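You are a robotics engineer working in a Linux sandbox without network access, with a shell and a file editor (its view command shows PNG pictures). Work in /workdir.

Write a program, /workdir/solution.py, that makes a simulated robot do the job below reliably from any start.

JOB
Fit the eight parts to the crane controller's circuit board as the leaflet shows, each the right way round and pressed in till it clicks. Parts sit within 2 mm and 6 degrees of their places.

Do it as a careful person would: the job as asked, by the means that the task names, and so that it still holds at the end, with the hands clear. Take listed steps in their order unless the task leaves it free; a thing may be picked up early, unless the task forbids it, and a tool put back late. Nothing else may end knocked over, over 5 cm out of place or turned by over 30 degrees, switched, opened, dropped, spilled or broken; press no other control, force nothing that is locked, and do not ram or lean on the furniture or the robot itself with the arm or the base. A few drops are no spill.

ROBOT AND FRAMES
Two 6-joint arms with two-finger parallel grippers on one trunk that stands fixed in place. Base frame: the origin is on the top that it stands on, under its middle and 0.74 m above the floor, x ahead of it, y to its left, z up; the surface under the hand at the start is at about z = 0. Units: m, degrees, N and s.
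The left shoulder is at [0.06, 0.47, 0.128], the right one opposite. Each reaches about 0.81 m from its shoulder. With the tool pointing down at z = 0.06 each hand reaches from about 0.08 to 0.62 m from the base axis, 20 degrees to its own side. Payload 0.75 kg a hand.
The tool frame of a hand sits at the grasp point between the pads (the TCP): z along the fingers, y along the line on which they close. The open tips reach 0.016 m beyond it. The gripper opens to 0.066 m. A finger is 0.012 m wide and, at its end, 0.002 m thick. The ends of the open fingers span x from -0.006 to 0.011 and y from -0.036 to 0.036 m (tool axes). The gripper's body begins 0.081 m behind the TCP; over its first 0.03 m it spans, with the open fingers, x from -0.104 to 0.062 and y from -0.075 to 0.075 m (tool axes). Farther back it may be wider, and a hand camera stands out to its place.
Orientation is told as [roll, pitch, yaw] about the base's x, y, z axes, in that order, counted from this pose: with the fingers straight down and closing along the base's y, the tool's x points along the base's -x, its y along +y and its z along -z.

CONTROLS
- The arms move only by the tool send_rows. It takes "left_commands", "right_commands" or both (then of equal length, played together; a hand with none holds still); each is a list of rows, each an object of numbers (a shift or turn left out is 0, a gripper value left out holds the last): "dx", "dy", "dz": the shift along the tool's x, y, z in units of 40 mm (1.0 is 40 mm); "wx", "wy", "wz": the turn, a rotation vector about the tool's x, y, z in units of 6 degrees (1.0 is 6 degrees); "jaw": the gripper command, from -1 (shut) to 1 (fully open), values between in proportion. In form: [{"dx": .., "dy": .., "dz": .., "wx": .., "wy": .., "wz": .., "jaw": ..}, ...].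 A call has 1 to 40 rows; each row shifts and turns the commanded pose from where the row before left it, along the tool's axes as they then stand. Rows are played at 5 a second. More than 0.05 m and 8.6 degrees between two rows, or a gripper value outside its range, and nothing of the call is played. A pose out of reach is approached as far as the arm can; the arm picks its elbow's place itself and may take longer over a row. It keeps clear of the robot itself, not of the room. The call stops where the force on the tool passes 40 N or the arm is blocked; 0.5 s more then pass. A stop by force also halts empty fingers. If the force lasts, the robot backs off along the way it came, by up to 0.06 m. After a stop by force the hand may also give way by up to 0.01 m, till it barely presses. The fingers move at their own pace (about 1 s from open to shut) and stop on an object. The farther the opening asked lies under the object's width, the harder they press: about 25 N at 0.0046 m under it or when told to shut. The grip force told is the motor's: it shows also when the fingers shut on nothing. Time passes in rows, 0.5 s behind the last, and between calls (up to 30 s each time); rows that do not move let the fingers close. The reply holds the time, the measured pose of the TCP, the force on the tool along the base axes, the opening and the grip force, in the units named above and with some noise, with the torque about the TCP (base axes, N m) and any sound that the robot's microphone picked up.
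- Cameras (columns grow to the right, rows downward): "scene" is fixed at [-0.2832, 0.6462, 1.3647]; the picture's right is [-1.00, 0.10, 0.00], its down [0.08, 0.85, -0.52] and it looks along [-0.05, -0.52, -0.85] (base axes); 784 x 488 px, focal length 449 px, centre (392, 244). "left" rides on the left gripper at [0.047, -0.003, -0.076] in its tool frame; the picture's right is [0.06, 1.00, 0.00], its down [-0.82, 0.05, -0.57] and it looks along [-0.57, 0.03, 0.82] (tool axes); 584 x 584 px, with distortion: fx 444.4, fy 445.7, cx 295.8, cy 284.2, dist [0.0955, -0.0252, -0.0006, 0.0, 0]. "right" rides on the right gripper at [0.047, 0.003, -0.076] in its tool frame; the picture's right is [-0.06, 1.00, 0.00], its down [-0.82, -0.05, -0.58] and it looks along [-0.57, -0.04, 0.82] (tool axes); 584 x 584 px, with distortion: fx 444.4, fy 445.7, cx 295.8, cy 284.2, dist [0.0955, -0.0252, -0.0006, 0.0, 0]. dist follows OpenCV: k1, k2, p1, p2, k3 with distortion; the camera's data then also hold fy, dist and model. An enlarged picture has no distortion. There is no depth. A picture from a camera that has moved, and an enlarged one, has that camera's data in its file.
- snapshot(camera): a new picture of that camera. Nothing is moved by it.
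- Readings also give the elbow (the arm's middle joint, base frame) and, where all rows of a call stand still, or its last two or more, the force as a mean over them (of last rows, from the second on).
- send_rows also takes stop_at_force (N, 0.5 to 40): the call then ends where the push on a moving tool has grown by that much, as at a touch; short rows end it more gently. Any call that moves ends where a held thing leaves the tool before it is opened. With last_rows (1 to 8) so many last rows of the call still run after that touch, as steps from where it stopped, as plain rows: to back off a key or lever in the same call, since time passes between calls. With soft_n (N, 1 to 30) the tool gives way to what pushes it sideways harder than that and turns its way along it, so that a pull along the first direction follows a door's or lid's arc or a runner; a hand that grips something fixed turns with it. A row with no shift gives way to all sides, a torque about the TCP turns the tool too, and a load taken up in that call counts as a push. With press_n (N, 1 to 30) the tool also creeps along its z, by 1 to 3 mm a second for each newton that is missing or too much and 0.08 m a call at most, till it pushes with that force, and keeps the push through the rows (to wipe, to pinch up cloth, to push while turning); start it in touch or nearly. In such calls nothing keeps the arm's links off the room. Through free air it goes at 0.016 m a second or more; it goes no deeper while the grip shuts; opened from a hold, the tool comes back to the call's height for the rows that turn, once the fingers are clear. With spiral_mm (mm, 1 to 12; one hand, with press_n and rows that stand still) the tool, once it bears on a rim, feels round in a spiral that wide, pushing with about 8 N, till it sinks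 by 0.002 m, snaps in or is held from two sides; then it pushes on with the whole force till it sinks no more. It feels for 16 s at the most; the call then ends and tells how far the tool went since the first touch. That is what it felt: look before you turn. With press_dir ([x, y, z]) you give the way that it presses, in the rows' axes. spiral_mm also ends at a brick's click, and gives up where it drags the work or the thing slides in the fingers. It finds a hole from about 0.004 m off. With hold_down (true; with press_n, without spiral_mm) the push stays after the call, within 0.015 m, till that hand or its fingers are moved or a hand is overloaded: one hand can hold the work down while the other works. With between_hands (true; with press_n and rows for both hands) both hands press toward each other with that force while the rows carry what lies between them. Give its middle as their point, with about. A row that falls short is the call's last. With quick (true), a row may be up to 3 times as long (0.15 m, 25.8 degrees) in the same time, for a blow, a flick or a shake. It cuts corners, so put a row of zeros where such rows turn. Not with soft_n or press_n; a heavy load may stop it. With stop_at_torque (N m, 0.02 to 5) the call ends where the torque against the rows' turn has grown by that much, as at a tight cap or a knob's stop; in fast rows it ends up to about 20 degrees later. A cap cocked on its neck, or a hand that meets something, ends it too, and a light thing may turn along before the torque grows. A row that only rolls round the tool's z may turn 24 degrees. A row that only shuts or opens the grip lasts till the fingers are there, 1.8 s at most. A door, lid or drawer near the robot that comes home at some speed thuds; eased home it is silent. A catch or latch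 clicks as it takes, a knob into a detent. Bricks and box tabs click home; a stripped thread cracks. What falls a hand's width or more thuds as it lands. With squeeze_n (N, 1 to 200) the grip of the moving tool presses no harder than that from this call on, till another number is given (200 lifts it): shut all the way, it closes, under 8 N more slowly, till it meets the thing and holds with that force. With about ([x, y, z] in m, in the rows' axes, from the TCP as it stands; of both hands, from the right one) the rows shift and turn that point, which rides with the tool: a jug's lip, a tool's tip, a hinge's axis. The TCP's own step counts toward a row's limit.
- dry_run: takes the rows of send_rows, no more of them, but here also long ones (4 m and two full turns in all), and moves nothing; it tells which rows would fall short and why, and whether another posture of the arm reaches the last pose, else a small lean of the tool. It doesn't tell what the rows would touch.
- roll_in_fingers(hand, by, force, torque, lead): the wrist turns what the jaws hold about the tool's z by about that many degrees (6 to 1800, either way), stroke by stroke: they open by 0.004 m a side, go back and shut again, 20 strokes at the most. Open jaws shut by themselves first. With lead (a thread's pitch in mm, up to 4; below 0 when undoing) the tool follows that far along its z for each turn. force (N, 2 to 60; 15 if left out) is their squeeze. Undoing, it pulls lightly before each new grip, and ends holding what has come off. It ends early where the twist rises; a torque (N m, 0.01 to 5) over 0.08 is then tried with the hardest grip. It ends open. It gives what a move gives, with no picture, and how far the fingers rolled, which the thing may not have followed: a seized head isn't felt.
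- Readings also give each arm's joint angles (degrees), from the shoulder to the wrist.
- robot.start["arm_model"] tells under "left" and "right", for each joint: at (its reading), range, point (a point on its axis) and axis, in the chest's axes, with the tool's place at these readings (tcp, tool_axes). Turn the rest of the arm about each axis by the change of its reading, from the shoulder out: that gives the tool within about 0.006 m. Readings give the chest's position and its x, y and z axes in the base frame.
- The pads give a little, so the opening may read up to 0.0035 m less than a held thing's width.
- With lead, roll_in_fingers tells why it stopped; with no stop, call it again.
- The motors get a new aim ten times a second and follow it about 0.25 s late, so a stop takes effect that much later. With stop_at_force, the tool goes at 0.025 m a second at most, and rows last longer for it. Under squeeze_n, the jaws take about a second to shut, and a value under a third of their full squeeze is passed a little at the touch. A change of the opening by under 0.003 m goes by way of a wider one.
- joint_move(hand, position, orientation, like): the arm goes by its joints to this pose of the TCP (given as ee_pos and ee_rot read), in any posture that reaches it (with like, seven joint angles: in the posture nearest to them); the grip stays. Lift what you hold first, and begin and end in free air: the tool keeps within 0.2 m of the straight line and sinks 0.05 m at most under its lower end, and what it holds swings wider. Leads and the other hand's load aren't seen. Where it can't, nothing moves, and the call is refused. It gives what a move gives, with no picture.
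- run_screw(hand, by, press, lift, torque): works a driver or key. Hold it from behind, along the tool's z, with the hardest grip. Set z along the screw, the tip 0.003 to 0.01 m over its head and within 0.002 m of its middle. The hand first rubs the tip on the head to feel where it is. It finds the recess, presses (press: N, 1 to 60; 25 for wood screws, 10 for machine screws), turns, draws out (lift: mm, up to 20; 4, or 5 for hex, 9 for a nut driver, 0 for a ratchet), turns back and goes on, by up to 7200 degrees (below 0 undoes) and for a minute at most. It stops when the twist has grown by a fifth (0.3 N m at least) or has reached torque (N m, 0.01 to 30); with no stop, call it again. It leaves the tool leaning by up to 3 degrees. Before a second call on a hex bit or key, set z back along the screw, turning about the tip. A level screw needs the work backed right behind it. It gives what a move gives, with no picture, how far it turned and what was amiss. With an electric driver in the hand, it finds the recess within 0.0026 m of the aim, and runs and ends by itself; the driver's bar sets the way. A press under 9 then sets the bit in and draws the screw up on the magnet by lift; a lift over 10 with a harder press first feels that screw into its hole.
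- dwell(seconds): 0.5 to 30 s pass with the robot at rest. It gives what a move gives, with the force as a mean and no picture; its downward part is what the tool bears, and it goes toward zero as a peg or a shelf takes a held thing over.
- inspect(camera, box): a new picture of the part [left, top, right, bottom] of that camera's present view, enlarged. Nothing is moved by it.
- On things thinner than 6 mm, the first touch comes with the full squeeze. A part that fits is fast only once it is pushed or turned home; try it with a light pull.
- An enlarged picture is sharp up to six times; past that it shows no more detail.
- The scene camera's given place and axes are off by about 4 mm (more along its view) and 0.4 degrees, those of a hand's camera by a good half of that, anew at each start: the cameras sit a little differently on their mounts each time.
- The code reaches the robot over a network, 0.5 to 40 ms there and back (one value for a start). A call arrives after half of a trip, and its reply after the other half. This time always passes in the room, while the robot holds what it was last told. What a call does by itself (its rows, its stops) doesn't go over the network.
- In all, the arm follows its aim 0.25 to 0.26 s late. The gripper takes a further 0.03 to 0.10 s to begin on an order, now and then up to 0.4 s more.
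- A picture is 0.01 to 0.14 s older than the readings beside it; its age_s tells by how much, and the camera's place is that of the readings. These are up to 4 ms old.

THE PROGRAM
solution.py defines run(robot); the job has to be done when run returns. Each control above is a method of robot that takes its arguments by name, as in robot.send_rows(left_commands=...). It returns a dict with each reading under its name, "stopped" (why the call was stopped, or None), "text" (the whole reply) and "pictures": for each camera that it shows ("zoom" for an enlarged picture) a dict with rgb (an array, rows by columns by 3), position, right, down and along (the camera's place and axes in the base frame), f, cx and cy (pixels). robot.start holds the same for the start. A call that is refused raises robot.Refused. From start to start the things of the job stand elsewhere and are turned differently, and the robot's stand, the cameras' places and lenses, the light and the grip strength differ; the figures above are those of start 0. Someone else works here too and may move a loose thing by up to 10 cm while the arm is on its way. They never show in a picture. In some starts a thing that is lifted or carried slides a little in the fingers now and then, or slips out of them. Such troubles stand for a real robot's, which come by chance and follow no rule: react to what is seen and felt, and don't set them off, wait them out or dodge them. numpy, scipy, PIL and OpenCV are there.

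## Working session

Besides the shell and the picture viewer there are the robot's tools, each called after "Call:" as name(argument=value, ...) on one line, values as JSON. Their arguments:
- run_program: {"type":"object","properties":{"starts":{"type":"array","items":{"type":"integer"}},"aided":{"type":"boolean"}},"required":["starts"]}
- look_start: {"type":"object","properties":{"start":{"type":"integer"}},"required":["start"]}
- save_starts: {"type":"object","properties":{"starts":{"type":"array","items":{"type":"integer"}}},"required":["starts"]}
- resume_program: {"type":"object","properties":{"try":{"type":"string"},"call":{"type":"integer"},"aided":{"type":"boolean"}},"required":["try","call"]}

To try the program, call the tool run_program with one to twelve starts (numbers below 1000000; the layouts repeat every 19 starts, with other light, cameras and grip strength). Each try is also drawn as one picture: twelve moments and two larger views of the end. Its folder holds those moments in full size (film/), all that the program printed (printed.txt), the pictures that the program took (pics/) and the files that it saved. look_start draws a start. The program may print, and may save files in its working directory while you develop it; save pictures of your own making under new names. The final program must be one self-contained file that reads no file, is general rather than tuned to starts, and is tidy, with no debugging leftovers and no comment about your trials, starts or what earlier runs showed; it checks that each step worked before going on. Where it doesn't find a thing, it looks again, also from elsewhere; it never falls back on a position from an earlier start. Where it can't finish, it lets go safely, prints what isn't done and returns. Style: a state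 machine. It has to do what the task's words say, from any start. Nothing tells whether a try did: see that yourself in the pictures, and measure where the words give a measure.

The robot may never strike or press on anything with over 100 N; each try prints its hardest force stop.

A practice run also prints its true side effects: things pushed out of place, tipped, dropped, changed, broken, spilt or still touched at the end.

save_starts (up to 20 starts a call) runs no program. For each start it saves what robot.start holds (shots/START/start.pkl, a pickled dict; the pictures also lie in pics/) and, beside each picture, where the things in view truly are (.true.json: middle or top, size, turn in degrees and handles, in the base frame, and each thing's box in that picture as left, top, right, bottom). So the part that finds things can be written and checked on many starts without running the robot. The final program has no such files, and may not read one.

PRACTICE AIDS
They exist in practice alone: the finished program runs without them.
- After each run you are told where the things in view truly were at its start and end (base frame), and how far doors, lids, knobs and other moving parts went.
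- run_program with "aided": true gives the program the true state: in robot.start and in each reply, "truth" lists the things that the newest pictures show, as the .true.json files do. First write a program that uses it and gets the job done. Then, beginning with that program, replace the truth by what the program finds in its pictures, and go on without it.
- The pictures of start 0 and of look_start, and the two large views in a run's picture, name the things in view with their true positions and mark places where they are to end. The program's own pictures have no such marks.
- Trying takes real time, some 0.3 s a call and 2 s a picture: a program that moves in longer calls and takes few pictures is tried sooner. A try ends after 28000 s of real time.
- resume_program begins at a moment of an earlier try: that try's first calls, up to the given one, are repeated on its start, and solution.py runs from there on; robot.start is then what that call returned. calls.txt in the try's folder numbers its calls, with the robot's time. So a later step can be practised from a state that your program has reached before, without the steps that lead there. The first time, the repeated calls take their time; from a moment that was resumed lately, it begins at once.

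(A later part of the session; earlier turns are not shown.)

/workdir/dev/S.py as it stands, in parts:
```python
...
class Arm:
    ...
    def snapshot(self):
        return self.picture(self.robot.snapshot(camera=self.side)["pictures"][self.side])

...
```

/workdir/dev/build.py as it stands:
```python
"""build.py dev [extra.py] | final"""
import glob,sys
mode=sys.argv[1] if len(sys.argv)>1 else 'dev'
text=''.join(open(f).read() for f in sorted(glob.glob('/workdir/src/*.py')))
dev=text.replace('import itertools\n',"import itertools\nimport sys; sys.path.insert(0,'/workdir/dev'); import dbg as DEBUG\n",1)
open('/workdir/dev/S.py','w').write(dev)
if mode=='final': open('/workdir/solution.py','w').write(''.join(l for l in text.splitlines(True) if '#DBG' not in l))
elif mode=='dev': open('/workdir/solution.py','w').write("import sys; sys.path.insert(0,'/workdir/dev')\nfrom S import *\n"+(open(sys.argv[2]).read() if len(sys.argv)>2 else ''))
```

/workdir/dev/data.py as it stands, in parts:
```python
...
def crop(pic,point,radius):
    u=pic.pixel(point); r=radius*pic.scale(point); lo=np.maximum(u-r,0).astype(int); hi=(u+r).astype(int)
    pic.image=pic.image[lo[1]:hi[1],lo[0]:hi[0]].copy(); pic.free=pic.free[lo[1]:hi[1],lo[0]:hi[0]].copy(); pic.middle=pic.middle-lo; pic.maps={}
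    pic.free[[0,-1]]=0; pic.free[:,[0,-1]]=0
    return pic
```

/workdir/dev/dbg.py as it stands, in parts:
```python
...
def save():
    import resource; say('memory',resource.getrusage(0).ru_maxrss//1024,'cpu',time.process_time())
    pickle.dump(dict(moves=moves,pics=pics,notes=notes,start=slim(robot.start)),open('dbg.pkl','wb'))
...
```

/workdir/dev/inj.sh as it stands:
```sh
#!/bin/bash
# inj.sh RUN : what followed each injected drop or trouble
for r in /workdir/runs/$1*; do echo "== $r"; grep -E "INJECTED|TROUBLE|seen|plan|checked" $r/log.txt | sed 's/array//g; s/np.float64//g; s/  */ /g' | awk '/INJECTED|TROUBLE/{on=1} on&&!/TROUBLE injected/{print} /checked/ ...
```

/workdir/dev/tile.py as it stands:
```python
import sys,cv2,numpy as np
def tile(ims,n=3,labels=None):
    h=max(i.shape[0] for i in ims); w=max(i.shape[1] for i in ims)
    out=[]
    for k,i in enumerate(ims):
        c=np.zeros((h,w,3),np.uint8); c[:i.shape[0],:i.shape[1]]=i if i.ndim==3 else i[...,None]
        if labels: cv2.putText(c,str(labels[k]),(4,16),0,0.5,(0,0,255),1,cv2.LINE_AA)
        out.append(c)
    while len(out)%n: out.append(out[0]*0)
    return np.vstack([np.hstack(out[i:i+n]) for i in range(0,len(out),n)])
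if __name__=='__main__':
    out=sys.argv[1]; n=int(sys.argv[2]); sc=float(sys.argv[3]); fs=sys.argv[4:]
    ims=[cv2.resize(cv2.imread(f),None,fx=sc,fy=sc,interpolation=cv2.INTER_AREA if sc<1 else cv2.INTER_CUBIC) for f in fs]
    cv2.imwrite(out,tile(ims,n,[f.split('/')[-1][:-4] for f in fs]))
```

```bash
cd /workdir; python dev/build.py final; python dev/unused.py; awk 'length>120' solution.py | wc -l; grep -c -E "DEBUG|DBG|truth" solution.py; cp solution.py /tmp/solution_033.py; md5sum solution.py; diff /tmp/solution_029.py solution.py; for r in runs/032_*; do echo "== $r: fits plans $(grep -c ' fits ' $r/log.txt), revisits $(grep -c -e '-- revisit' $r/log.txt), presses $(grep -c -e '-- press' $r/log.txt), surveys $(grep -c -e '-- survey' $r/log.txt), reviews $(grep -c -e '-- review' $r/log.txt)"; done; dev/inj.sh 032_start55 165 | grep -E "seen \[" | head -40; rm -rf runs/032*/pics runs/032*/job*.pkl
```

```text
unused top run
0
0
b422e7b4920a6272f93d95819c66b7e7  solution.py
1886c1886,1887
<         seen = relocate(kind, picture, seat, (5, 5, 2, 1, 1, 2))
---
>         seen = max((relocate(kind, picture, seat, (tilt, tilt, 2, 1, 1, 2)) for tilt in (1, 5)),
>                    key=lambda sighting: sighting.quality)
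1996a1998
>         """Plans the next move. The sockets are keyed, so a part that has sunk into its own stays there."""
2003c2005,2006
<             if norm(thing.pose[:3, 3] - seat[:3, 3]) < 4.5 and thing.kind.apart(thing.pose[:3, :3], seat[:3, :3]) < 15:
---
>             off = norm(thing.pose[:3, 3] - seat[:3, 3])
>             if off < 4.5 and angle(thing.pose[:3, 2], Z) < 15 or off < 15 and self.slot.clicked:
2101c2104,2105
<         self.travel(arm, q[np.argmax(np.minimum(margin, 20) + np.clip(view, -20, 20) / 4 - 50 * cramped)])
---
>         merit = np.minimum(margin, 20) + np.clip(view, -20, 20) / 4 - 50 * cramped - 12 * self.room.shunning(tools)
>         self.travel(arm, q[merit.argmax()])
2111,2113c2115
<         if off is None:
<             raise Trouble(f"the {slot.kind.name} is not to be seen in its slot")
<         if slot.seats(off) and (slot.clicked or self.presses > 1):
---
>         if off is not None and slot.seats(off) and (slot.clicked or self.presses > 1):
2115,2116c2117,2119
<         if self.presses > 3:
<             raise Trouble(f"the {slot.kind.name} doesn't go home")
---
>         if off is None or self.presses > 3:
>             self.venture = arm.tool
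>             raise Trouble(f"the {slot.kind.name} is not seen to sit in its slot")
== runs/032_start16: fits plans 9, revisits 13, presses 0, surveys 1, reviews 2
== runs/032_start55: fits plans 8, revisits 13, presses 0, surveys 1, reviews 2
== runs/032_start7: fits plans 8, revisits 13, presses 0, surveys 1, reviews 2
[164 281s] seen [('proces', 479, 319, 0.68)] (([265., 20., 33.]), -91, 1, 'low 24.9') TRUE ('proces', ([262., 20., 33.]), -90.0, 0)
[202 332s] seen [('displa', 488, 3, 0.69)] (([318., 20., 34.]), 90, 0, 'low 24.2') TRUE ('displa', ([316., 21., 35.]), -90.0, 0)
[204 340s] seen [('displa', 118, 2, 0.36)] (([323., 20., 33.]), -90, 26, 'low 18.7') TRUE ('displa', ([316., 21., 35.]), -90.0, 0)
[218 368s] seen [('displa', 493, 1, 0.71)] (([318., 20., 34.]), -90, 1, 'low 24.0') TRUE ('displa', ([316., 21., 35.]), -90.0, 0)
[220 374s] seen [('displa', 456, 1, 0.68)] (([319., 20., 35.]), -90, 0, 'low 24.4') TRUE ('displa', ([316., 21., 35.]), -90.0, 0)
[222 384s] seen [('displa', 13, 9, 0.25)] (([317., 20., 32.]), -90, 111, 'low 16.5') TRUE ('displa', ([316., 21., 35.]), -90.0, 0)
[283 485s] seen [('motor ', 271, 14, 0.55)] (([318., -36., 38.]), -90, 0, 'low 25.8') TRUE ('motor ', ([316., -35., 37.]), -90.0, 0)
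[285 490s] seen [('motor ', 339, 9, 0.57)] (([318., -36., 37.]), -90, 0, 'low 25.5') TRUE ('motor ', ([316., -35., 37.]), -90.0, 0)
[287 501s] seen [('motor ', 418, 8, 0.61)] (([318., -36., 38.]), -90, 0, 'low 25.8') TRUE ('motor ', ([316., -35., 37.]), -90.0, 0)
[385 654s] seen [('motor ', 267, 11, 0.56)] (([264., -35., 38.]), -90, 0, 'low 25.7') TRUE ('motor ', ([261., -34., 37.]), -90.0, 0)
[387 660s] seen [('motor ', 347, 4, 0.59)] (([264., -35., 37.]), -90, 0, 'low 25.4') TRUE ('motor ', ([261., -34., 37.]), -90.0, 0)
[389 671s] seen [('motor ', 421, 6, 0.62)] (([264., -35., 38.]), -90, 0, 'low 25.6') TRUE ('motor ', ([261., -34., 37.]), -90.0, 0)
[429 727s] seen [('relay', 230, 4, 0.77)] (([318., -74., 39.]), -90, 0, 'low 25.3') TRUE ('relay', ([316., -73., 39.]), -90.0, 1)
[431 732s] seen [('relay', 213, 0, 0.73)] (([318., -74., 39.]), 90, 0, 'low 25.5') TRUE ('relay', ([316., -73., 39.]), -90.0, 1)
[433 736s] seen [('relay', 192, 1, 0.68)] (([318., -74., 39.]), 90, 0, 'low 25.4') TRUE ('relay', ([316., -73., 39.]), -90.0, 1)
[446 758s] seen [('relay', 231, 2, 0.77)] (([318., -74., 39.]), -90, 0, 'low 25.4') TRUE ('relay', ([316., -73., 39.]), -90.0, 1)
[448 763s] seen [('relay', 211, 2, 0.74)] (([318., -74., 39.]), -90, 1, 'low 25.2') TRUE ('relay', ([316., -73., 39.]), -90.0, 1)
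[450 771s] seen [('relay', 204, 2, 0.7)] (([318., -74., 39.]), -91, 0, 'low 25.3') TRUE ('relay', ([316., -73., 39.]), -90.0, 1)
[496 832s] seen [('termin', 296, 182, 0.65)] (([ 318., -108., 36.]), -91, 0, 'low 24.8') TRUE ('termin', ([ 315., -107., 36.]), -90.0, 0)
[534 889s] seen [('cartri', 183, 115, 0.56)] (([ 263., -108., 36.]), 90, 0, 'low 24.7') TRUE ('cartri', ([ 261., -107., 36.]), -89.0, 0)
[579 961s] seen [('speed ', 175, 126, 0.73)] (([264., -74., 40.]), -16, 0, 'low 32.8') TRUE ('speed ', ([261., -74., 40.]), -15.0, 0)
[592 989s] seen [('speed ', 191, 140, 0.72)] (([264., -74., 40.]), 144, 0, 'low 32.6') TRUE ('speed ', ([261., -74., 40.]), -15.0, 0)
[605 1020s] seen [('relay', 196, 1, 0.7)] (([318., -75., 39.]), 89, 0, 'low 25.9') TRUE ('relay', ([315., -74., 39.]), -90.0, 1)
[607 1029s] seen [('relay', 199, 1, 0.71)] (([318., -75., 39.]), 90, 1, 'low 25.5') TRUE ('relay', ([315., -74., 39.]), -90.0, 1)
[609 1039s] seen [('relay', 189, 1, 0.68)] (([318., -75., 39.]), 90, 0, 'low 25.3') TRUE ('relay', ([315., -74., 39.]), -90.0, 1)
[613 1046s] seen [('displa', 497, 4, 0.69)] (([318., 19., 35.]), -90, 0, 'low 25.1') TRUE ('displa', ([315., 20., 35.]), -90.0, 0)
[615 1052s] seen [('displa', 468, 0, 0.68)] (([319., 19., 35.]), -90, 0, 'low 25.0') TRUE ('displa', ([315., 20., 35.]), -90.0, 0)
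[617 1062s] seen [('displa', 471, 9, 0.69)] (([318., 19., 35.]), -90, 0, 'low 24.6') TRUE ('displa', ([315., 20., 35.]), -90.0, 0)
```

Call:
run_program(starts=[59,60,61,62,63,64])

```text
start 59: the program ran to its end; ended at 617 s after 408 calls; force stops 0; side effects: none; picture: runs/033_start59/film.png
truly, at the start (base frame, m): processor module middle [0.154, 0.052, 0.022], turned 14.0 degrees; display module middle [0.089, 0.147, 0.01], turned -61.0 degrees; motor driver middle [0.245, 0.152, 0.026], turned 153.0 degrees; relay middle [0.31, -0.224, 0.027], turned 121.0 degrees; terminal plug middle [0.33, -0.308, 0.025], turned -136.0 degrees; cartridge fuse middle [0.354, -0.007, 0.025], turned -50.0 degrees; speed knob middle [0.103, -0.23, 0.008], turned 166.0 degrees; circuit leaflet middle [0.524, -0.037, 0.133], turned -89.0 degrees; controller circuit board middle [0.238, -0.085, 0.028], turned -90.0 degrees; circuit kit board middle [0.25, -0.085, 0.009], turned -90.0 degrees; teal club t-shirt middle [0.351, 0.331, 0.038], its own corners (two of the hem, then the upper outer ends) [[0.269, 0.344, 0.002], [0.361, 0.358, 0.002], [0.37, 0.231, 0.001], [0.295, 0.407, 0.002]], the middle of its top edge [0.441, 0.272, 0.001], 16% lying open
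truly, at the end (base frame, m): processor module middle [0.212, -0.03, 0.033], turned -90.0 degrees; display module middle [0.266, -0.03, 0.035], turned -90.0 degrees; motor driver middle [0.266, -0.085, 0.037], turned -89.0 degrees; motor driver middle [0.212, -0.086, 0.039], turned -89.0 degrees; relay middle [0.266, -0.124, 0.039], turned -89.0 degrees; terminal plug middle [0.267, -0.157, 0.036], turned -89.0 degrees; cartridge fuse middle [0.213, -0.158, 0.036], turned 91.0 degrees; speed knob middle [0.212, -0.124, 0.04], turned 1.0 degrees; teal club t-shirt middle [0.351, 0.331, 0.038], its own corners (two of the hem, then the upper outer ends) [[0.269, 0.344, 0.002], [0.361, 0.358, 0.002], [0.37, 0.231, 0.001], [0.295, 0.407, 0.002]], the middle of its top edge [0.441, 0.272, 0.001], 16% lying open; teal club t-shirt middle [0.354, -0.556, 0.035], its own corners (two of the hem, then the upper outer ends) [[0.381, -0.6, 0.001], [0.343, -0.56, 0.001], [0.379, -0.446, 0.001], [0.388, -0.527, 0.001]], the middle of its top edge [0.373, -0.533, 0.066], 16% lying open; controller circuit board middle [0.238, -0.085, 0.028], turned -90.0 degrees; circuit kit board middle [0.25, -0.085, 0.009], turned -90.0 degrees
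All eight parts are fitted.

start 60: the program ran to its end; ended at 610 s after 390 calls; force stops 0; side effects: none; picture: runs/033_start60/film.png
truly, at the start (base frame, m): processor module middle [0.406, 0.067, 0.022], turned -21.0 degrees; display module middle [0.415, 0.233, 0.011], turned 117.0 degrees; motor driver middle [0.4, 0.018, 0.026], turned -177.0 degrees; motor driver middle [0.466, -0.122, 0.011], turned 67.0 degrees; relay middle [0.359, -0.221, 0.027], turned 156.0 degrees; cartridge fuse middle [0.165, -0.218, 0.011], turned 87.0 degrees; controller circuit board middle [0.288, -0.035, 0.028], turned -90.0 degrees; circuit kit board middle [0.3, -0.035, 0.009], turned -90.0 degrees; circuit leaflet middle [0.576, -0.046, 0.133], turned -90.0 degrees; teal club t-shirt middle [0.404, -0.507, 0.035], its own corners (two of the hem, then the upper outer ends) [[0.43, -0.55, 0.001], [0.393, -0.51, 0.001], [0.429, -0.397, 0.001], [0.438, -0.477, 0.001]], the middle of its top edge [0.423, -0.483, 0.066], 16% lying open; teal club t-shirt middle [0.401, 0.381, 0.038], its own corners (two of the hem, then the upper outer ends) [[0.319, 0.394, 0.002], [0.411, 0.408, 0.002], [0.42, 0.281, 0.001], [0.345, 0.457, 0.002]], the middle of its top edge [0.491, 0.322, 0.001], 16% lying open
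truly, at the end (base frame, m): processor module middle [0.261, 0.02, 0.033], turned -90.0 degrees; display module middle [0.316, 0.02, 0.035], turned -90.0 degrees; motor driver middle [0.315, -0.035, 0.037], turned -90.0 degrees; motor driver middle [0.261, -0.035, 0.037], turned -90.0 degrees; relay middle [0.315, -0.074, 0.039], turned -90.0 degrees; terminal plug middle [0.316, -0.107, 0.036], turned -90.0 degrees; cartridge fuse middle [0.261, -0.107, 0.036], turned 90.0 degrees; speed knob middle [0.261, -0.073, 0.04], turned -15.0 degrees; teal club t-shirt middle [0.401, 0.381, 0.038], its own corners (two of the hem, then the upper outer ends) [[0.319, 0.394, 0.002], [0.411, 0.408, 0.002], [0.42, 0.281, 0.001], [0.345, 0.457, 0.002]], the middle of its top edge [0.491, 0.322, 0.001], 16% lying open; teal club t-shirt middle [0.404, -0.507, 0.035], its own corners (two of the hem, then the upper outer ends) [[0.43, -0.55, 0.001], [0.393, -0.51, 0.001], [0.429, -0.397, 0.001], [0.438, -0.477, 0.001]], the middle of its top edge [0.423, -0.483, 0.066], 16% lying open; folded club t-shirt middle [0.09, -0.713, 0.031], turned -89.0 degrees; folded club t-shirt middle [0.098, -0.708, 0.01], turned -91.0 degrees; controller circuit board middle [0.287, -0.035, 0.028], turned -90.0 degrees
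truly, parts that move: brown carton back bottom flap turns from 90 (shut) to 0 (open) degrees: 0 at the start, 0 to 0 on the way, 0 at the end
All eight parts are fitted.

start 61: the program ran to its end; ended at 699 s after 426 calls; force stops 0; side effects: none; picture: runs/033_start61/film.png
truly, at the start (base frame, m): processor module middle [0.327, 0.238, 0.008], turned -178.0 degrees; display module middle [0.091, 0.001, 0.024], turned 70.0 degrees; motor driver middle [0.296, 0.048, 0.026], turned 55.0 degrees; motor driver middle [0.082, -0.117, 0.026], turned -39.0 degrees; relay middle [0.097, -0.314, 0.014], turned -148.0 degrees; terminal plug middle [0.162, -0.28, 0.025], turned 178.0 degrees; controller circuit board middle [0.188, -0.035, 0.028], turned -90.0 degrees; circuit leaflet middle [0.474, -0.035, 0.133], turned -90.0 degrees; circuit kit board middle [0.2, -0.035, 0.009], turned -90.0 degrees; teal club t-shirt middle [0.304, -0.506, 0.035], its own corners (two of the hem, then the upper outer ends) [[0.331, -0.55, 0.001], [0.293, -0.51, 0.001], [0.329, -0.396, 0.001], [0.338, -0.477, 0.001]], the middle of its top edge [0.323, -0.483, 0.066], 16% lying open; teal club t-shirt middle [0.301, 0.381, 0.038], its own corners (two of the hem, then the upper outer ends) [[0.219, 0.394, 0.002], [0.311, 0.408, 0.002], [0.32, 0.281, 0.001], [0.245, 0.457, 0.002]], the middle of its top edge [0.391, 0.322, 0.001], 16% lying open
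truly, at the end (base frame, m): processor module middle [0.162, 0.02, 0.033], turned -90.0 degrees; display module middle [0.216, 0.02, 0.035], turned -90.0 degrees; motor driver middle [0.216, -0.035, 0.037], turned -90.0 degrees; motor driver middle [0.162, -0.036, 0.037], turned -90.0 degrees; relay middle [0.216, -0.074, 0.039], turned -90.0 degrees; terminal plug middle [0.216, -0.107, 0.036], turned -90.0 degrees; cartridge fuse middle [0.162, -0.107, 0.036], turned 91.0 degrees; speed knob middle [0.162, -0.074, 0.04], turned -179.0 degrees; teal club t-shirt middle [0.301, 0.381, 0.038], its own corners (two of the hem, then the upper outer ends) [[0.219, 0.394, 0.002], [0.311, 0.408, 0.002], [0.32, 0.281, 0.001], [0.245, 0.457, 0.002]], the middle of its top edge [0.391, 0.322, 0.001], 16% lying open; teal club t-shirt middle [0.304, -0.506, 0.035], its own corners (two of the hem, then the upper outer ends) [[0.331, -0.55, 0.001], [0.293, -0.51, 0.001], [0.329, -0.396, 0.001], [0.338, -0.477, 0.001]], the middle of its top edge [0.323, -0.483, 0.066], 16% lying open; controller circuit board middle [0.188, -0.035, 0.028], turned -90.0 degrees; folded club t-shirt middle [-0.01, -0.713, 0.031], turned -89.0 degrees; circuit kit board middle [0.2, -0.035, 0.009], turned -90.0 degrees; folded club t-shirt middle [-0.001, -0.708, 0.01], turned -91.0 degrees
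Setback: the relay is not where it was
All eight parts are fitted.

start 62: the program ran to its end; ended at 462 s after 300 calls; force stops 0; side effects: none; picture: runs/033_start62/film.png
truly, at the start (base frame, m): processor module middle [0.3, -0.062, 0.022], turned -7.0 degrees; display module middle [0.357, 0.23, 0.01], turned 132.0 degrees; motor driver middle [0.341, 0.002, 0.012], turned -173.0 degrees; motor driver middle [0.171, 0.126, 0.026], turned -49.0 degrees; relay middle [0.282, -0.193, 0.027], turned -149.0 degrees; terminal plug middle [0.23, -0.336, 0.011], turned -27.0 degrees; speed knob middle [0.311, -0.114, 0.021], turned 59.0 degrees; circuit leaflet middle [0.476, -0.073, 0.133], turned -92.0 degrees; controller circuit board middle [0.188, -0.035, 0.028], turned -90.0 degrees; circuit kit board middle [0.2, -0.035, 0.009], turned -90.0 degrees; teal club t-shirt middle [0.304, -0.506, 0.035], its own corners (two of the hem, then the upper outer ends) [[0.331, -0.55, 0.001], [0.293, -0.51, 0.001], [0.329, -0.396, 0.001], [0.338, -0.477, 0.001]], the middle of its top edge [0.323, -0.483, 0.066], 16% lying open; teal club t-shirt middle [0.301, 0.381, 0.038], its own corners (two of the hem, then the upper outer ends) [[0.219, 0.394, 0.002], [0.311, 0.408, 0.002], [0.32, 0.281, 0.001], [0.245, 0.457, 0.002]], the middle of its top edge [0.391, 0.322, 0.001], 16% lying open
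truly, at the end (base frame, m): processor module middle [0.161, 0.019, 0.033], turned -90.0 degrees; display module middle [0.215, 0.02, 0.035], turned -90.0 degrees; motor driver middle [0.162, -0.035, 0.037], turned -90.0 degrees; motor driver middle [0.216, -0.035, 0.037], turned -90.0 degrees; relay middle [0.216, -0.074, 0.039], turned -90.0 degrees; terminal plug middle [0.216, -0.107, 0.036], turned -90.0 degrees; cartridge fuse middle [0.162, -0.107, 0.036], turned -89.0 degrees; speed knob middle [0.162, -0.073, 0.04], turned 48.0 degrees; teal club t-shirt middle [0.301, 0.381, 0.038], its own corners (two of the hem, then the upper outer ends) [[0.219, 0.394, 0.002], [0.311, 0.408, 0.002], [0.32, 0.281, 0.001], [0.245, 0.457, 0.002]], the middle of its top edge [0.391, 0.322, 0.001], 16% lying open; teal club t-shirt middle [0.304, -0.506, 0.035], its own corners (two of the hem, then the upper outer ends) [[0.331, -0.55, 0.001], [0.293, -0.51, 0.001], [0.329, -0.396, 0.001], [0.338, -0.477, 0.001]], the middle of its top edge [0.323, -0.483, 0.066], 16% lying open; folded club t-shirt middle [-0.01, -0.713, 0.031], turned -89.0 degrees; folded club t-shirt middle [-0.001, -0.708, 0.01], turned -91.0 degrees; controller circuit board middle [0.188, -0.035, 0.028], turned -90.0 degrees; circuit kit board middle [0.2, -0.035, 0.009], turned -90.0 degrees
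truly, parts that move: brown carton back bottom flap turns from 90 (shut) to 0 (open) degrees: 0 at the start, 0 to 0 on the way, 0 at the end; brown carton back wall turns from 90 (shut) to 0 (open) degrees: 178 at the start, 178 to 178 on the way, 178 at the end
All eight parts are fitted.

start 63: the program ran to its end; ended at 554 s after 364 calls; force stops 0; side effects: none; picture: runs/033_start63/film.png
truly, at the start (base frame, m): processor module middle [0.251, 0.184, 0.009], turned -47.0 degrees; display module middle [0.178, 0.091, 0.024], turned 31.0 degrees; motor driver middle [0.414, 0.105, 0.026], turned 33.0 degrees; relay middle [0.182, -0.363, 0.009], turned -123.0 degrees; terminal plug middle [0.263, -0.353, 0.011], turned -158.0 degrees; speed knob middle [0.195, 0.032, 0.021], turned -173.0 degrees; controller circuit board middle [0.288, -0.085, 0.028], turned -90.0 degrees; circuit leaflet middle [0.552, -0.039, 0.133], turned -90.0 degrees; circuit kit board middle [0.3, -0.085, 0.009], turned -90.0 degrees; teal club t-shirt middle [0.401, 0.331, 0.038], its own corners (two of the hem, then the upper outer ends) [[0.319, 0.344, 0.002], [0.411, 0.358, 0.002], [0.42, 0.231, 0.001], [0.345, 0.407, 0.002]], the middle of its top edge [0.491, 0.272, 0.001], 16% lying open
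truly, at the end (base frame, m): processor module middle [0.261, -0.03, 0.033], turned -90.0 degrees; display module middle [0.315, -0.03, 0.035], turned -90.0 degrees; motor driver middle [0.261, -0.086, 0.037], turned -89.0 degrees; motor driver middle [0.315, -0.086, 0.037], turned -90.0 degrees; relay middle [0.316, -0.124, 0.039], turned -90.0 degrees; terminal plug middle [0.316, -0.158, 0.036], turned -90.0 degrees; cartridge fuse middle [0.261, -0.158, 0.036], turned 90.0 degrees; speed knob middle [0.262, -0.124, 0.04], turned -60.0 degrees; teal club t-shirt middle [0.401, 0.331, 0.038], its own corners (two of the hem, then the upper outer ends) [[0.319, 0.344, 0.002], [0.411, 0.358, 0.002], [0.42, 0.231, 0.001], [0.345, 0.407, 0.002]], the middle of its top edge [0.491, 0.272, 0.001], 16% lying open; teal club t-shirt middle [0.404, -0.557, 0.035], its own corners (two of the hem, then the upper outer ends) [[0.43, -0.6, 0.001], [0.393, -0.56, 0.001], [0.429, -0.447, 0.001], [0.438, -0.527, 0.001]], the middle of its top edge [0.423, -0.533, 0.066], 16% lying open; controller circuit board middle [0.287, -0.086, 0.028], turned -90.0 degrees; circuit kit board middle [0.3, -0.085, 0.009], turned -90.0 degrees; folded club t-shirt middle [0.09, -0.763, 0.031], turned -89.0 degrees; folded club t-shirt middle [0.098, -0.758, 0.01], turned -91.0 degrees
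Setback: the right arm fell short
All eight parts are fitted.

start 64: the program ran to its end; ended at 766 s after 484 calls; force stops 0; side effects: none; picture: runs/033_start64/film.png
truly, at the start (base frame, m): processor module middle [0.143, 0.05, 0.022], turned -21.0 degrees; teal club t-shirt middle [0.301, 0.331, 0.038], its own corners (two of the hem, then the upper outer ends) [[0.219, 0.344, 0.002], [0.311, 0.358, 0.002], [0.32, 0.231, 0.001], [0.245, 0.407, 0.002]], the middle of its top edge [0.391, 0.272, 0.001], 16% lying open; teal club t-shirt middle [0.304, -0.556, 0.035], its own corners (two of the hem, then the upper outer ends) [[0.331, -0.6, 0.001], [0.293, -0.56, 0.001], [0.329, -0.446, 0.001], [0.338, -0.527, 0.001]], the middle of its top edge [0.323, -0.533, 0.066], 16% lying open; circuit leaflet middle [0.478, -0.111, 0.133], turned -90.0 degrees; controller circuit board middle [0.188, -0.085, 0.028], turned -90.0 degrees; circuit kit board middle [0.2, -0.085, 0.009], turned -90.0 degrees
truly, at the end (base frame, m): processor module middle [0.162, -0.03, 0.033], turned -90.0 degrees; display module middle [0.216, -0.03, 0.035], turned -90.0 degrees; motor driver middle [0.216, -0.086, 0.037], turned -90.0 degrees; motor driver middle [0.162, -0.086, 0.037], turned -90.0 degrees; relay middle [0.216, -0.124, 0.039], turned -90.0 degrees; terminal plug middle [0.215, -0.157, 0.036], turned -90.0 degrees; cartridge fuse middle [0.161, -0.158, 0.036], turned -89.0 degrees; speed knob middle [0.162, -0.124, 0.04], turned -31.0 degrees; teal club t-shirt middle [0.301, 0.331, 0.038], its own corners (two of the hem, then the upper outer ends) [[0.219, 0.344, 0.002], [0.311, 0.358, 0.002], [0.32, 0.231, 0.001], [0.245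, 0.407, 0.002]], the middle of its top edge [0.391, 0.272, 0.001], 16% lying open; teal club t-shirt middle [0.304, -0.556, 0.035], its own corners (two of the hem, then the upper outer ends) [[0.331, -0.6, 0.001], [0.293, -0.56, 0.001], [0.329, -0.446, 0.001], [0.338, -0.527, 0.001]], the middle of its top edge [0.323, -0.533, 0.066], 16% lying open; controller circuit board middle [0.188, -0.086, 0.028], turned -90.0 degrees; circuit kit board middle [0.2, -0.085, 0.009], turned -90.0 degrees; circuit leaflet middle [0.478, -0.111, 0.133], turned -90.0 degrees
All eight parts are fitted.
```

```bash
cd /workdir; grep -n -E "snapshot|inspect" runs/033_start59/calls.txt | awk '{printf "%s:%s:%s ", $1,$2,substr($4,1,1)}' | sed 's/[0-9]*:\([0-9]*\):/\1@/g' | cut -c300- | fold -w 200; echo; ls runs/033_start59/pics/*.png | xargs -n1 basename | tr '\n' ' ' | sed 's/.png//g'; echo; cat dev/show.py | head -40; ls dev
```

```text
@120.8:i 67@124.9:i 70@137.9:i 72@141.0:i 74@147.1:i 76@150.5:i 78@154.8:i 80@158.3:i 82@164.9:i 87@170.4:i 90@175.4:s 102@186.3:s 104@194.3:i 109@199.2:i 116@210.8:i 118@213.6:i 121@223.5:i 132@236.7
:i 140@254.5:i 142@257.3:i 144@265.4:i 149@271.0:i 158@281.9:s 176@300.8:s 178@305.6:i 188@317.7:i 195@327.0:i 197@330.0:i 200@340.9:i 204@345.2:i 207@353.1:s 225@371.9:s 228@380.8:i 234@387.8:i 241@3
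97.8:i 243@400.8:i 246@411.3:i 252@418.4:i 257@425.1:s 273@441.4:s 275@443.8:i 283@453.6:i 288@463.8:s 306@482.8:s 308@485.2:i 314@492.2:i 319@498.7:s 334@513.7:s 336@516.2:i 341@522.0:i 347@531.7:s 3
63@548.0:s 365@554.4:i 384@577.8:i 387@585.0:s 405@605.0:s 407@611.4:i 

000_left 000_right 000_scene 003_right 006_right 008_right 011_right 013_right 016_right 018_right 022_left 025_left 027_left 030_left 032_left 034_left 037_left 039_left 041_left 044_left 048_right 050_right 052_right 055_right 057_zoom 060_zoom 063_zoom 065_zoom 068_zoom 070_zoom 073_zoom 076_zoom 078_zoom 081_zoom 083_zoom 087_zoom 089_zoom 092_zoom 094_zoom 096_zoom 099_zoom 102_zoom 107_zoom 111_left 124_left 127_zoom 132_zoom 140_zoom 142_zoom 146_zoom 158_zoom 167_zoom 170_zoom 172_zoom 178_zoom 187_left 206_left 209_zoom 219_zoom 227_zoom 229_zoom 233_zoom 237_zoom 240_right 259_right 263_zoom 269_zoom 276_zoom 279_zoom 282_zoom 288_zoom 294_right 310_right 312_zoom 321_zoom 326_right 345_right 347_zoom 353_zoom 359_right 374_right 376_zoom 382_zoom 388_right 404_right 407_zoom 426_zoom 430_right 448_right 450_zoom 
"""show.py run first last [step] : tiles pictures with their overlays"""
import sys; sys.path.insert(0,'/workdir/dev')
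import dbg,S
from S import *
from tile import tile
K={k.name:k for k in KINDS}
d=dbg.load(sys.argv[1]); a,b=int(sys.argv[2]),int(sys.argv[3]); size=int(sys.argv[4]) if len(sys.argv)>4 else 400; ims=[]; lab=[]
for i,p in enumerate(d['pics']):
    if not a<=p['call']<=b: continue
    pic=dbg.repic(S,p); im=dbg.bgr(pic,.8,False); hull=[]
    for n in d['notes']:
        if n['pic']!=i: continue
        if n['tag']=='part': dbg.draw(S,K[n['kind']],pic,n['pose'],im=im); hull=[carry(n['pose'],K[n['kind']].hull)]
        if n['tag']=='hover':
            room=Room()
            for s,f in zip(room.slots,n['filled']): s.filled=f
            room.refresh(); dbg.draw(S,room.board_shape,pic.without(hull),n['pose'],(255,0,255),im=im)
    ims.append(cv2.resize(im,(size,size),interpolation=cv2.INTER_AREA)); lab.append('%d %s'%(p['call'],p['side'][0]))
cv2.imwrite('/tmp/o.png',tile(ims,min(len(ims),1900//size),lab))
S.py
__pycache__
an1.py
an2.py
b1.py
b2.py
b3.py
b4.py
ba.py
ba2.py
bf.py
build.py
cam.py
cf.py
cf2.py
chk.py
chkstat.py
d2.py
data.py
dbg.py
dipstat.py
eng.py
f1.py
f2.py
fake.py
fit.py
inj.sh
k1.py
k2.py
kin.py
l1.py
layouts.pkl
lf.py
lg.sh
m1.py
mk_layouts.py
mv.py
p1.py
p2.py
p3.py
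parts.py
pickstat.py
r1.py
r2.py
r3.py
r4.py
rr.sh
s1.py
s2.py
s3.py
s4.py
selfc.py
show.py
showlog.py
ss.sh
stiff.py
t1.py
t2.py
t3.py
t4.py
t5.py
t6.py
t7.py
t8.py
t9.py
tile.py
tt.sh
unused.py
x_alarm.py
x_data.py
x_dip.py
x_drop.py
x_drop2.py
x_dry.py
x_dry2.py
x_ins.py
x_run.py
```

```bash
cd /workdir; python - <<'E'
from PIL import Image, ImageDraw
import numpy as np
names=['237_zoom','240_right','259_right','288_zoom','294_right','310_right','448_right','450_zoom']
s=480; im=Image.new('RGB',(s*4,s*2))
for k,n in enumerate(names):
    p=Image.open(f'runs/033_start59/pics/{n}.png').convert('RGB')
    if 'zoom' not in n: p=p.crop((130,40,450,360))
    p=p.resize((s,s),Image.BICUBIC); p=Image.fromarray(((np.array(p)/255)**0.75*255).astype('uint8')); ImageDraw.Draw(p).text((5,5),n,fill='red'); im.paste(p,(k%4*s,k//4*s))
im.save('/tmp/s59.png')
E
sed -n '205,228p;255,276p' runs/033_start59/calls.txt | tr '\n' ';'; cat dev/dbg.py | head -150
```

```text
205 351.7 s send_rows;206 353.1 s send_rows;207 353.1 s snapshot;208 354.4 s send_rows;209 356.0 s send_rows;210 357.3 s send_rows;211 358.6 s send_rows;212 359.9 s send_rows;213 361.3 s send_rows;214 362.6 s send_rows;215 363.9 s send_rows;216 364.6 s send_rows;217 365.4 s send_rows;218 366.1 s send_rows;219 366.8 s send_rows;220 367.6 s send_rows;221 368.3 s send_rows;222 369.2 s send_rows;223 370.8 s send_rows;224 371.9 s send_rows;225 371.9 s snapshot;226 377.0 s send_rows;227 380.7 s send_rows;228 380.8 s inspect;255 423.7 s send_rows;256 425.0 s send_rows;257 425.1 s snapshot;258 426.4 s send_rows;259 427.7 s send_rows;260 429.0 s send_rows;261 430.4 s send_rows;262 431.7 s send_rows;263 433.0 s send_rows;264 433.8 s send_rows;265 434.5 s send_rows;266 435.2 s send_rows;267 435.9 s send_rows;268 436.7 s send_rows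;269 437.4 s send_rows;270 438.3 s send_rows;271 439.9 s send_rows;272 441.4 s send_rows;273 441.4 s snapshot;274 443.8 s send_rows;275 443.8 s inspect;276 445.3 s send_rows;import pickle,numpy as np,cv2,time
np.set_printoptions(precision=2,suppress=True,linewidth=200)
tried=[]; moves=[]; pics=[]; on=False; robot=None; notes=[]; calls=0; truth={}; clock=0.0
def slim(r): return {k:v for k,v in r.items() if k not in('pictures','truth')}
class Counted:
    def __init__(s,r): s._r=r; s.start=r.start; s.Refused=r.Refused; take(r.start)
    def __getattr__(s,n):
        f=getattr(s._r,n)
        def g(**k):
            global calls
            calls+=1; r=f(**k); take(r); return r
        return g
def take(r):
    global clock,last_truth
    clock=r.get('time',clock)
    if r.get('pictures') and r.get('truth') is not None: last_truth=r['truth']
last_truth=None
def begin(r):
    global on,robot
    on=True; robot=Counted(r)
    if resume_from: robot.start=pickle.load(open('/workdir/shots/0/start.pkl','rb'))
    return robot
def say(*a):
    print('[%d %.0fs]'%(calls,clock),*[('%.2f'%x if isinstance(x,(float,np.floating)) else x) for x in a],file=open('log.txt','a'))
def sent(arm,last,rows,options):
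    if on: moves.append(dict(side=arm.side,call=calls,cmd=np.array(last),q=arm.q.copy(),opt=options,n=len(rows),r=slim(arm.reply),lag=arm.lag.copy(),aim=getattr(arm,'aim',None)))
def picture(arm,data,pic):
    pic.index=len(pics)
    if on: pics.append(dict(side=arm.side,call=calls,data=dict(data,rgb=cv2.imencode('.jpg',data['rgb'][:,:,::-1],[cv2.IMWRITE_JPEG_QUALITY,97,cv2.IMWRITE_JPEG_SAMPLING_FACTOR,cv2.IMWRITE_JPEG_SAMPLING_FACTOR_444])[1]),q=arm.q.copy(),gains=arm.gains,width=arm.width,camera=pic.camera,tool=arm.tool,time=arm.reply['time'],truth=last_truth))
def note(tag,**k):
    if on: notes.append(dict(tag=tag,pic=len(pics)-1,call=calls,**k))
def save():
    import resource; say('memory',resource.getrusage(0).ru_maxrss//1024,'cpu',time.process_time())
    pickle.dump(dict(moves=moves,pics=pics,notes=notes,start=slim(robot.start)),open('dbg.pkl','wb'))
def load(run):
    import glob
    d=pickle.load(open(glob.glob(f'/workdir/runs/{run}*/dbg.pkl')[0],'rb'))
    for p in d['pics']: p['data']['rgb']=cv2.imdecode(p['data']['rgb'],1)[:,:,::-1].copy()
    return d
def repic(S,p):
    return S.Picture(p['data'],p['camera'],p.get('gains',1.)).without([S.carry(p['tool'],c) for c in S.finger_solids(p['width'])])
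def bgr(pic,gamma=.8,mask=True):
    im=(255*(np.clip(pic.image[:,:,::-1],0,255)/255.)**gamma).astype(np.uint8).copy()
    if mask: im[pic.free==0]=im[pic.free==0]//2+np.uint8([60,0,0])
    return im
def draw(S,shape,pic,m,col=(0,255,255),im=None,gamma=.8):
    if im is None: im=bgr(pic,gamma)
    for u in S.Edges(shape,pic,m).uv: cv2.circle(im,tuple(np.round(u*16).astype(int)),14,col,-1,cv2.LINE_AA,4)
    return im

def true_near(name,point):
    T=[t for t in last_truth or [] if 'tilt' in t and t['size'][0]<.06]
    if not T: return None
    t=min(T,key=lambda t:np.linalg.norm(np.array(t['centre'])*1000-point))
    return t['name'][:6],np.array(t['centre'])*1000,t['yaw'],t['tilt']
def sighted(seen,best,thing,job,pictures,kinds):
    import S
    note('examine',pics=[p.index for p in pictures[-3:]],point=thing.point,kinds=[k.name for k in kinds],board=job.room.board)
    if best: note('part',kind=best.kind.name,pose=best.pose,quality=best.quality,thing=thing.point,n=0)
    else: note('none',kind=thing.kind.name,thing=thing.point)
    say('seen',[s and (s.kind.name[:6],round(s.merit),round(s.lead),round(float(s.quality),2)) for s in seen],
        best and (S.carry(best.pose,best.kind.centre).round(),round(S.heading(best.pose[:3,0])),round(S.angle(best.pose[:3,2],S.Z)),'low %.1f'%S.carry(best.pose,best.kind.hull)[:,2].min()),'TRUE',true_near('',thing.point))
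def planned(job):
    import S
    p=job.plan; say('plan',job.slot.kind.name,p.arm.side,'fits' if p.fits else 'down at %s rest %d'%(p.goal[:3,3].round(),S.angle(p.resting[:3,2],S.Z)),'width',p.width,p.opening,'slant',round(S.angle((p.start@p.grasp)[:3,2],-S.Z)),round(S.angle((p.goal@p.grasp)[:3,2],-S.Z)),'' if p.fits else 'roll %d'%S.angle(p.goal[2,:3],p.resting[2,:3]))
class P(pickle.Pickler):
    def persistent_id(s,o):
        import S
        if o is robot: return 'robot'
        if isinstance(o,S.Kind): return o.name
class U(pickle.Unpickler):
    def persistent_load(s,i):
        import S
        return robot if i=='robot' else next(k for k in S.KINDS if k.name==i)
def checkpoint(job):
    if on: P(open('job%d.pkl'%calls,'wb')).dump(job)
def restore(path):
    global calls
    import re; calls=int(re.findall(r'job(\d+)',path)[-1]); return U(open(path,'rb')).load()
resume_from=None
def resume(job,state):
    if resume_from:
        job=restore(resume_from); return job,job.pick
    return job,state
def trouble(t,T):
    import traceback
    say('TROUBLE',t,'' if isinstance(t,T) else 'BUG '+traceback.format_exc()[-600:])
routes=[]
def routed(tried):
    v=[round(float(t[0]),1) for t in tried]
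    if not on: routes.append(v)
    elif len(v)>4: say('route',v)
```

View /tmp/s59.png

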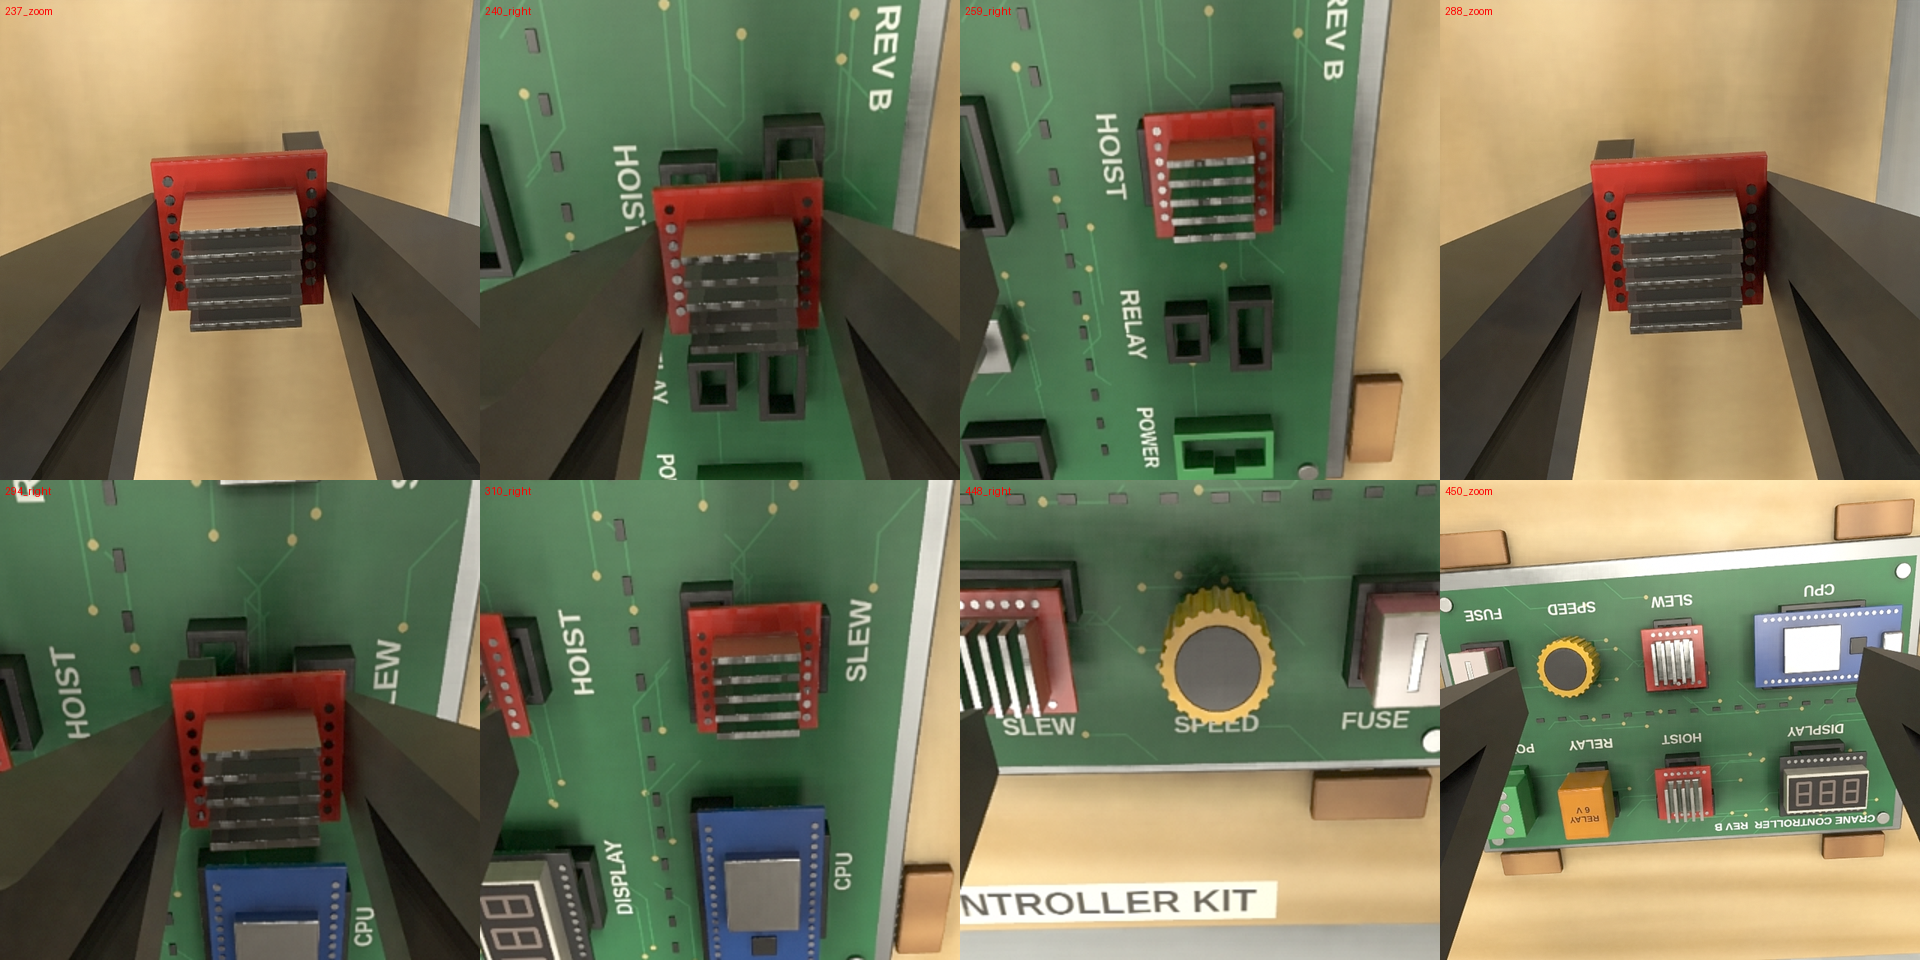

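```bash
cd /workdir; cat > solution.py <<'E'
def run(robot):
    s = robot.start
    print({k: s[k] for k in s if k in ("time", "heard", "right_ee_pos", "right_ee_rot", "right_ft_force", "right_gripper_width", "stopped")})
    r = robot.snapshot(camera="right")
    for t in r.get("truth") or []:
        if "driver" in t["name"] or "circuit board" in t["name"]:
            print({k: t[k] for k in t if k in ("name", "centre", "yaw", "tilt")})
E
```

```text
(no output)
```

Call:
resume_program(try="033_start59", call=267, aided=true)

```text
start 59: the program ran to its end; ended at 436 s after 1 calls; force stops 0; side effects: cb board is still touched; cb driver1 is still touched; picture: runs/034_start59/film.png
truly, at the start (base frame, m): processor module middle [0.154, 0.052, 0.022], turned 14.0 degrees; display module middle [0.089, 0.147, 0.01], turned -61.0 degrees; motor driver middle [0.245, 0.152, 0.026], turned 153.0 degrees; relay middle [0.31, -0.224, 0.027], turned 121.0 degrees; terminal plug middle [0.33, -0.308, 0.025], turned -136.0 degrees; cartridge fuse middle [0.354, -0.007, 0.025], turned -50.0 degrees; speed knob middle [0.103, -0.23, 0.008], turned 166.0 degrees; circuit leaflet middle [0.524, -0.037, 0.133], turned -89.0 degrees; controller circuit board middle [0.238, -0.085, 0.028], turned -90.0 degrees; circuit kit board middle [0.25, -0.085, 0.009], turned -90.0 degrees; teal club t-shirt middle [0.351, 0.331, 0.038], its own corners (two of the hem, then the upper outer ends) [[0.269, 0.344, 0.002], [0.361, 0.358, 0.002], [0.37, 0.231, 0.001], [0.295, 0.407, 0.002]], the middle of its top edge [0.441, 0.272, 0.001], 16% lying open
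truly, at the end (base frame, m): processor module middle [0.212, -0.029, 0.033], turned -90.0 degrees; display module middle [0.266, -0.029, 0.035], turned -90.0 degrees; motor driver middle [0.266, -0.085, 0.037], turned -90.0 degrees; motor driver middle [0.212, -0.085, 0.038], turned -90.0 degrees; relay middle [0.31, -0.224, 0.027], turned 121.0 degrees; cartridge fuse middle [0.354, -0.007, 0.025], turned -50.0 degrees; speed knob middle [0.103, -0.23, 0.008], turned 166.0 degrees; controller circuit board middle [0.238, -0.085, 0.028], turned -90.0 degrees; circuit kit board middle [0.25, -0.085, 0.009], turned -90.0 degrees; teal club t-shirt middle [0.351, 0.331, 0.038], its own corners (two of the hem, then the upper outer ends) [[0.269, 0.344, 0.002], [0.361, 0.358, 0.002], [0.37, 0.231, 0.001], [0.295, 0.407, 0.002]], the middle of its top edge [0.441, 0.272, 0.001], 16% lying open; circuit leaflet middle [0.524, -0.037, 0.133], turned -89.0 degrees; brass thumb nut middle [0.243, -0.2, -0.334], turned -90.0 degrees; long jib middle [0.213, 0.059, -0.334], turned -90.0 degrees; brass thumb nut middle [0.243, -0.265, -0.334], turned -90.0 degrees; short jib middle [0.273, 0.09, -0.319], turned -90.0 degrees
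{'stopped': None, 'time': 435.9, 'right_ee_pos': [0.2121, -0.0875, 0.0499], 'right_ee_rot': [3.5, -1.0, 85.6], 'right_ft_force': [0.0, 3.8, 23.4], 'right_gripper_width': 0.0212}
{'name': 'motor driver', 'centre': [0.266, -0.085, 0.037], 'yaw': -90.0, 'tilt': 0}
{'name': 'motor driver', 'centre': [0.212, -0.085, 0.038], 'yaw': -90.0, 'tilt': 0}
{'name': 'controller circuit board', 'centre': [0.238, -0.085, 0.028], 'yaw': -90.0, 'tilt': 0}
```

Call:
resume_program(try="033_start59", call=265, aided=true)

```text
start 59: the program ran to its end; ended at 435 s after 1 calls; force stops 0; side effects: cb board is still touched; cb driver1 is still touched; picture: runs/035_start59/film.png
truly, at the start (base frame, m): processor module middle [0.154, 0.052, 0.022], turned 14.0 degrees; display module middle [0.089, 0.147, 0.01], turned -61.0 degrees; motor driver middle [0.245, 0.152, 0.026], turned 153.0 degrees; relay middle [0.31, -0.224, 0.027], turned 121.0 degrees; terminal plug middle [0.33, -0.308, 0.025], turned -136.0 degrees; cartridge fuse middle [0.354, -0.007, 0.025], turned -50.0 degrees; speed knob middle [0.103, -0.23, 0.008], turned 166.0 degrees; circuit leaflet middle [0.524, -0.037, 0.133], turned -89.0 degrees; controller circuit board middle [0.238, -0.085, 0.028], turned -90.0 degrees; circuit kit board middle [0.25, -0.085, 0.009], turned -90.0 degrees; teal club t-shirt middle [0.351, 0.331, 0.038], its own corners (two of the hem, then the upper outer ends) [[0.269, 0.344, 0.002], [0.361, 0.358, 0.002], [0.37, 0.231, 0.001], [0.295, 0.407, 0.002]], the middle of its top edge [0.441, 0.272, 0.001], 16% lying open
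truly, at the end (base frame, m): processor module middle [0.212, -0.029, 0.033], turned -90.0 degrees; display module middle [0.266, -0.029, 0.035], turned -90.0 degrees; motor driver middle [0.266, -0.085, 0.037], turned -90.0 degrees; motor driver middle [0.212, -0.085, 0.038], turned -90.0 degrees; relay middle [0.31, -0.224, 0.027], turned 121.0 degrees; cartridge fuse middle [0.354, -0.007, 0.025], turned -50.0 degrees; speed knob middle [0.103, -0.23, 0.008], turned 166.0 degrees; controller circuit board middle [0.238, -0.085, 0.028], turned -90.0 degrees; circuit kit board middle [0.25, -0.085, 0.009], turned -90.0 degrees; teal club t-shirt middle [0.351, 0.331, 0.038], its own corners (two of the hem, then the upper outer ends) [[0.269, 0.344, 0.002], [0.361, 0.358, 0.002], [0.37, 0.231, 0.001], [0.295, 0.407, 0.002]], the middle of its top edge [0.441, 0.272, 0.001], 16% lying open; circuit leaflet middle [0.524, -0.037, 0.133], turned -89.0 degrees; brass thumb nut middle [0.243, -0.2, -0.334], turned -90.0 degrees; long jib middle [0.213, 0.059, -0.334], turned -90.0 degrees; brass thumb nut middle [0.243, -0.265, -0.334], turned -90.0 degrees; short jib middle [0.273, 0.09, -0.319], turned -90.0 degrees
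{'stopped': None, 'time': 434.5, 'right_ee_pos': [0.2121, -0.0875, 0.05], 'right_ee_rot': [3.5, -1.0, 85.6], 'right_ft_force': [-0.6, 2.0, 15.2], 'right_gripper_width': 0.0212, 'heard': 'snap'}
{'name': 'motor driver', 'centre': [0.266, -0.085, 0.037], 'yaw': -90.0, 'tilt': 0}
{'name': 'motor driver', 'centre': [0.212, -0.085, 0.038], 'yaw': -90.0, 'tilt': 1}
{'name': 'controller circuit board', 'centre': [0.238, -0.085, 0.028], 'yaw': -90.0, 'tilt': 0}
```

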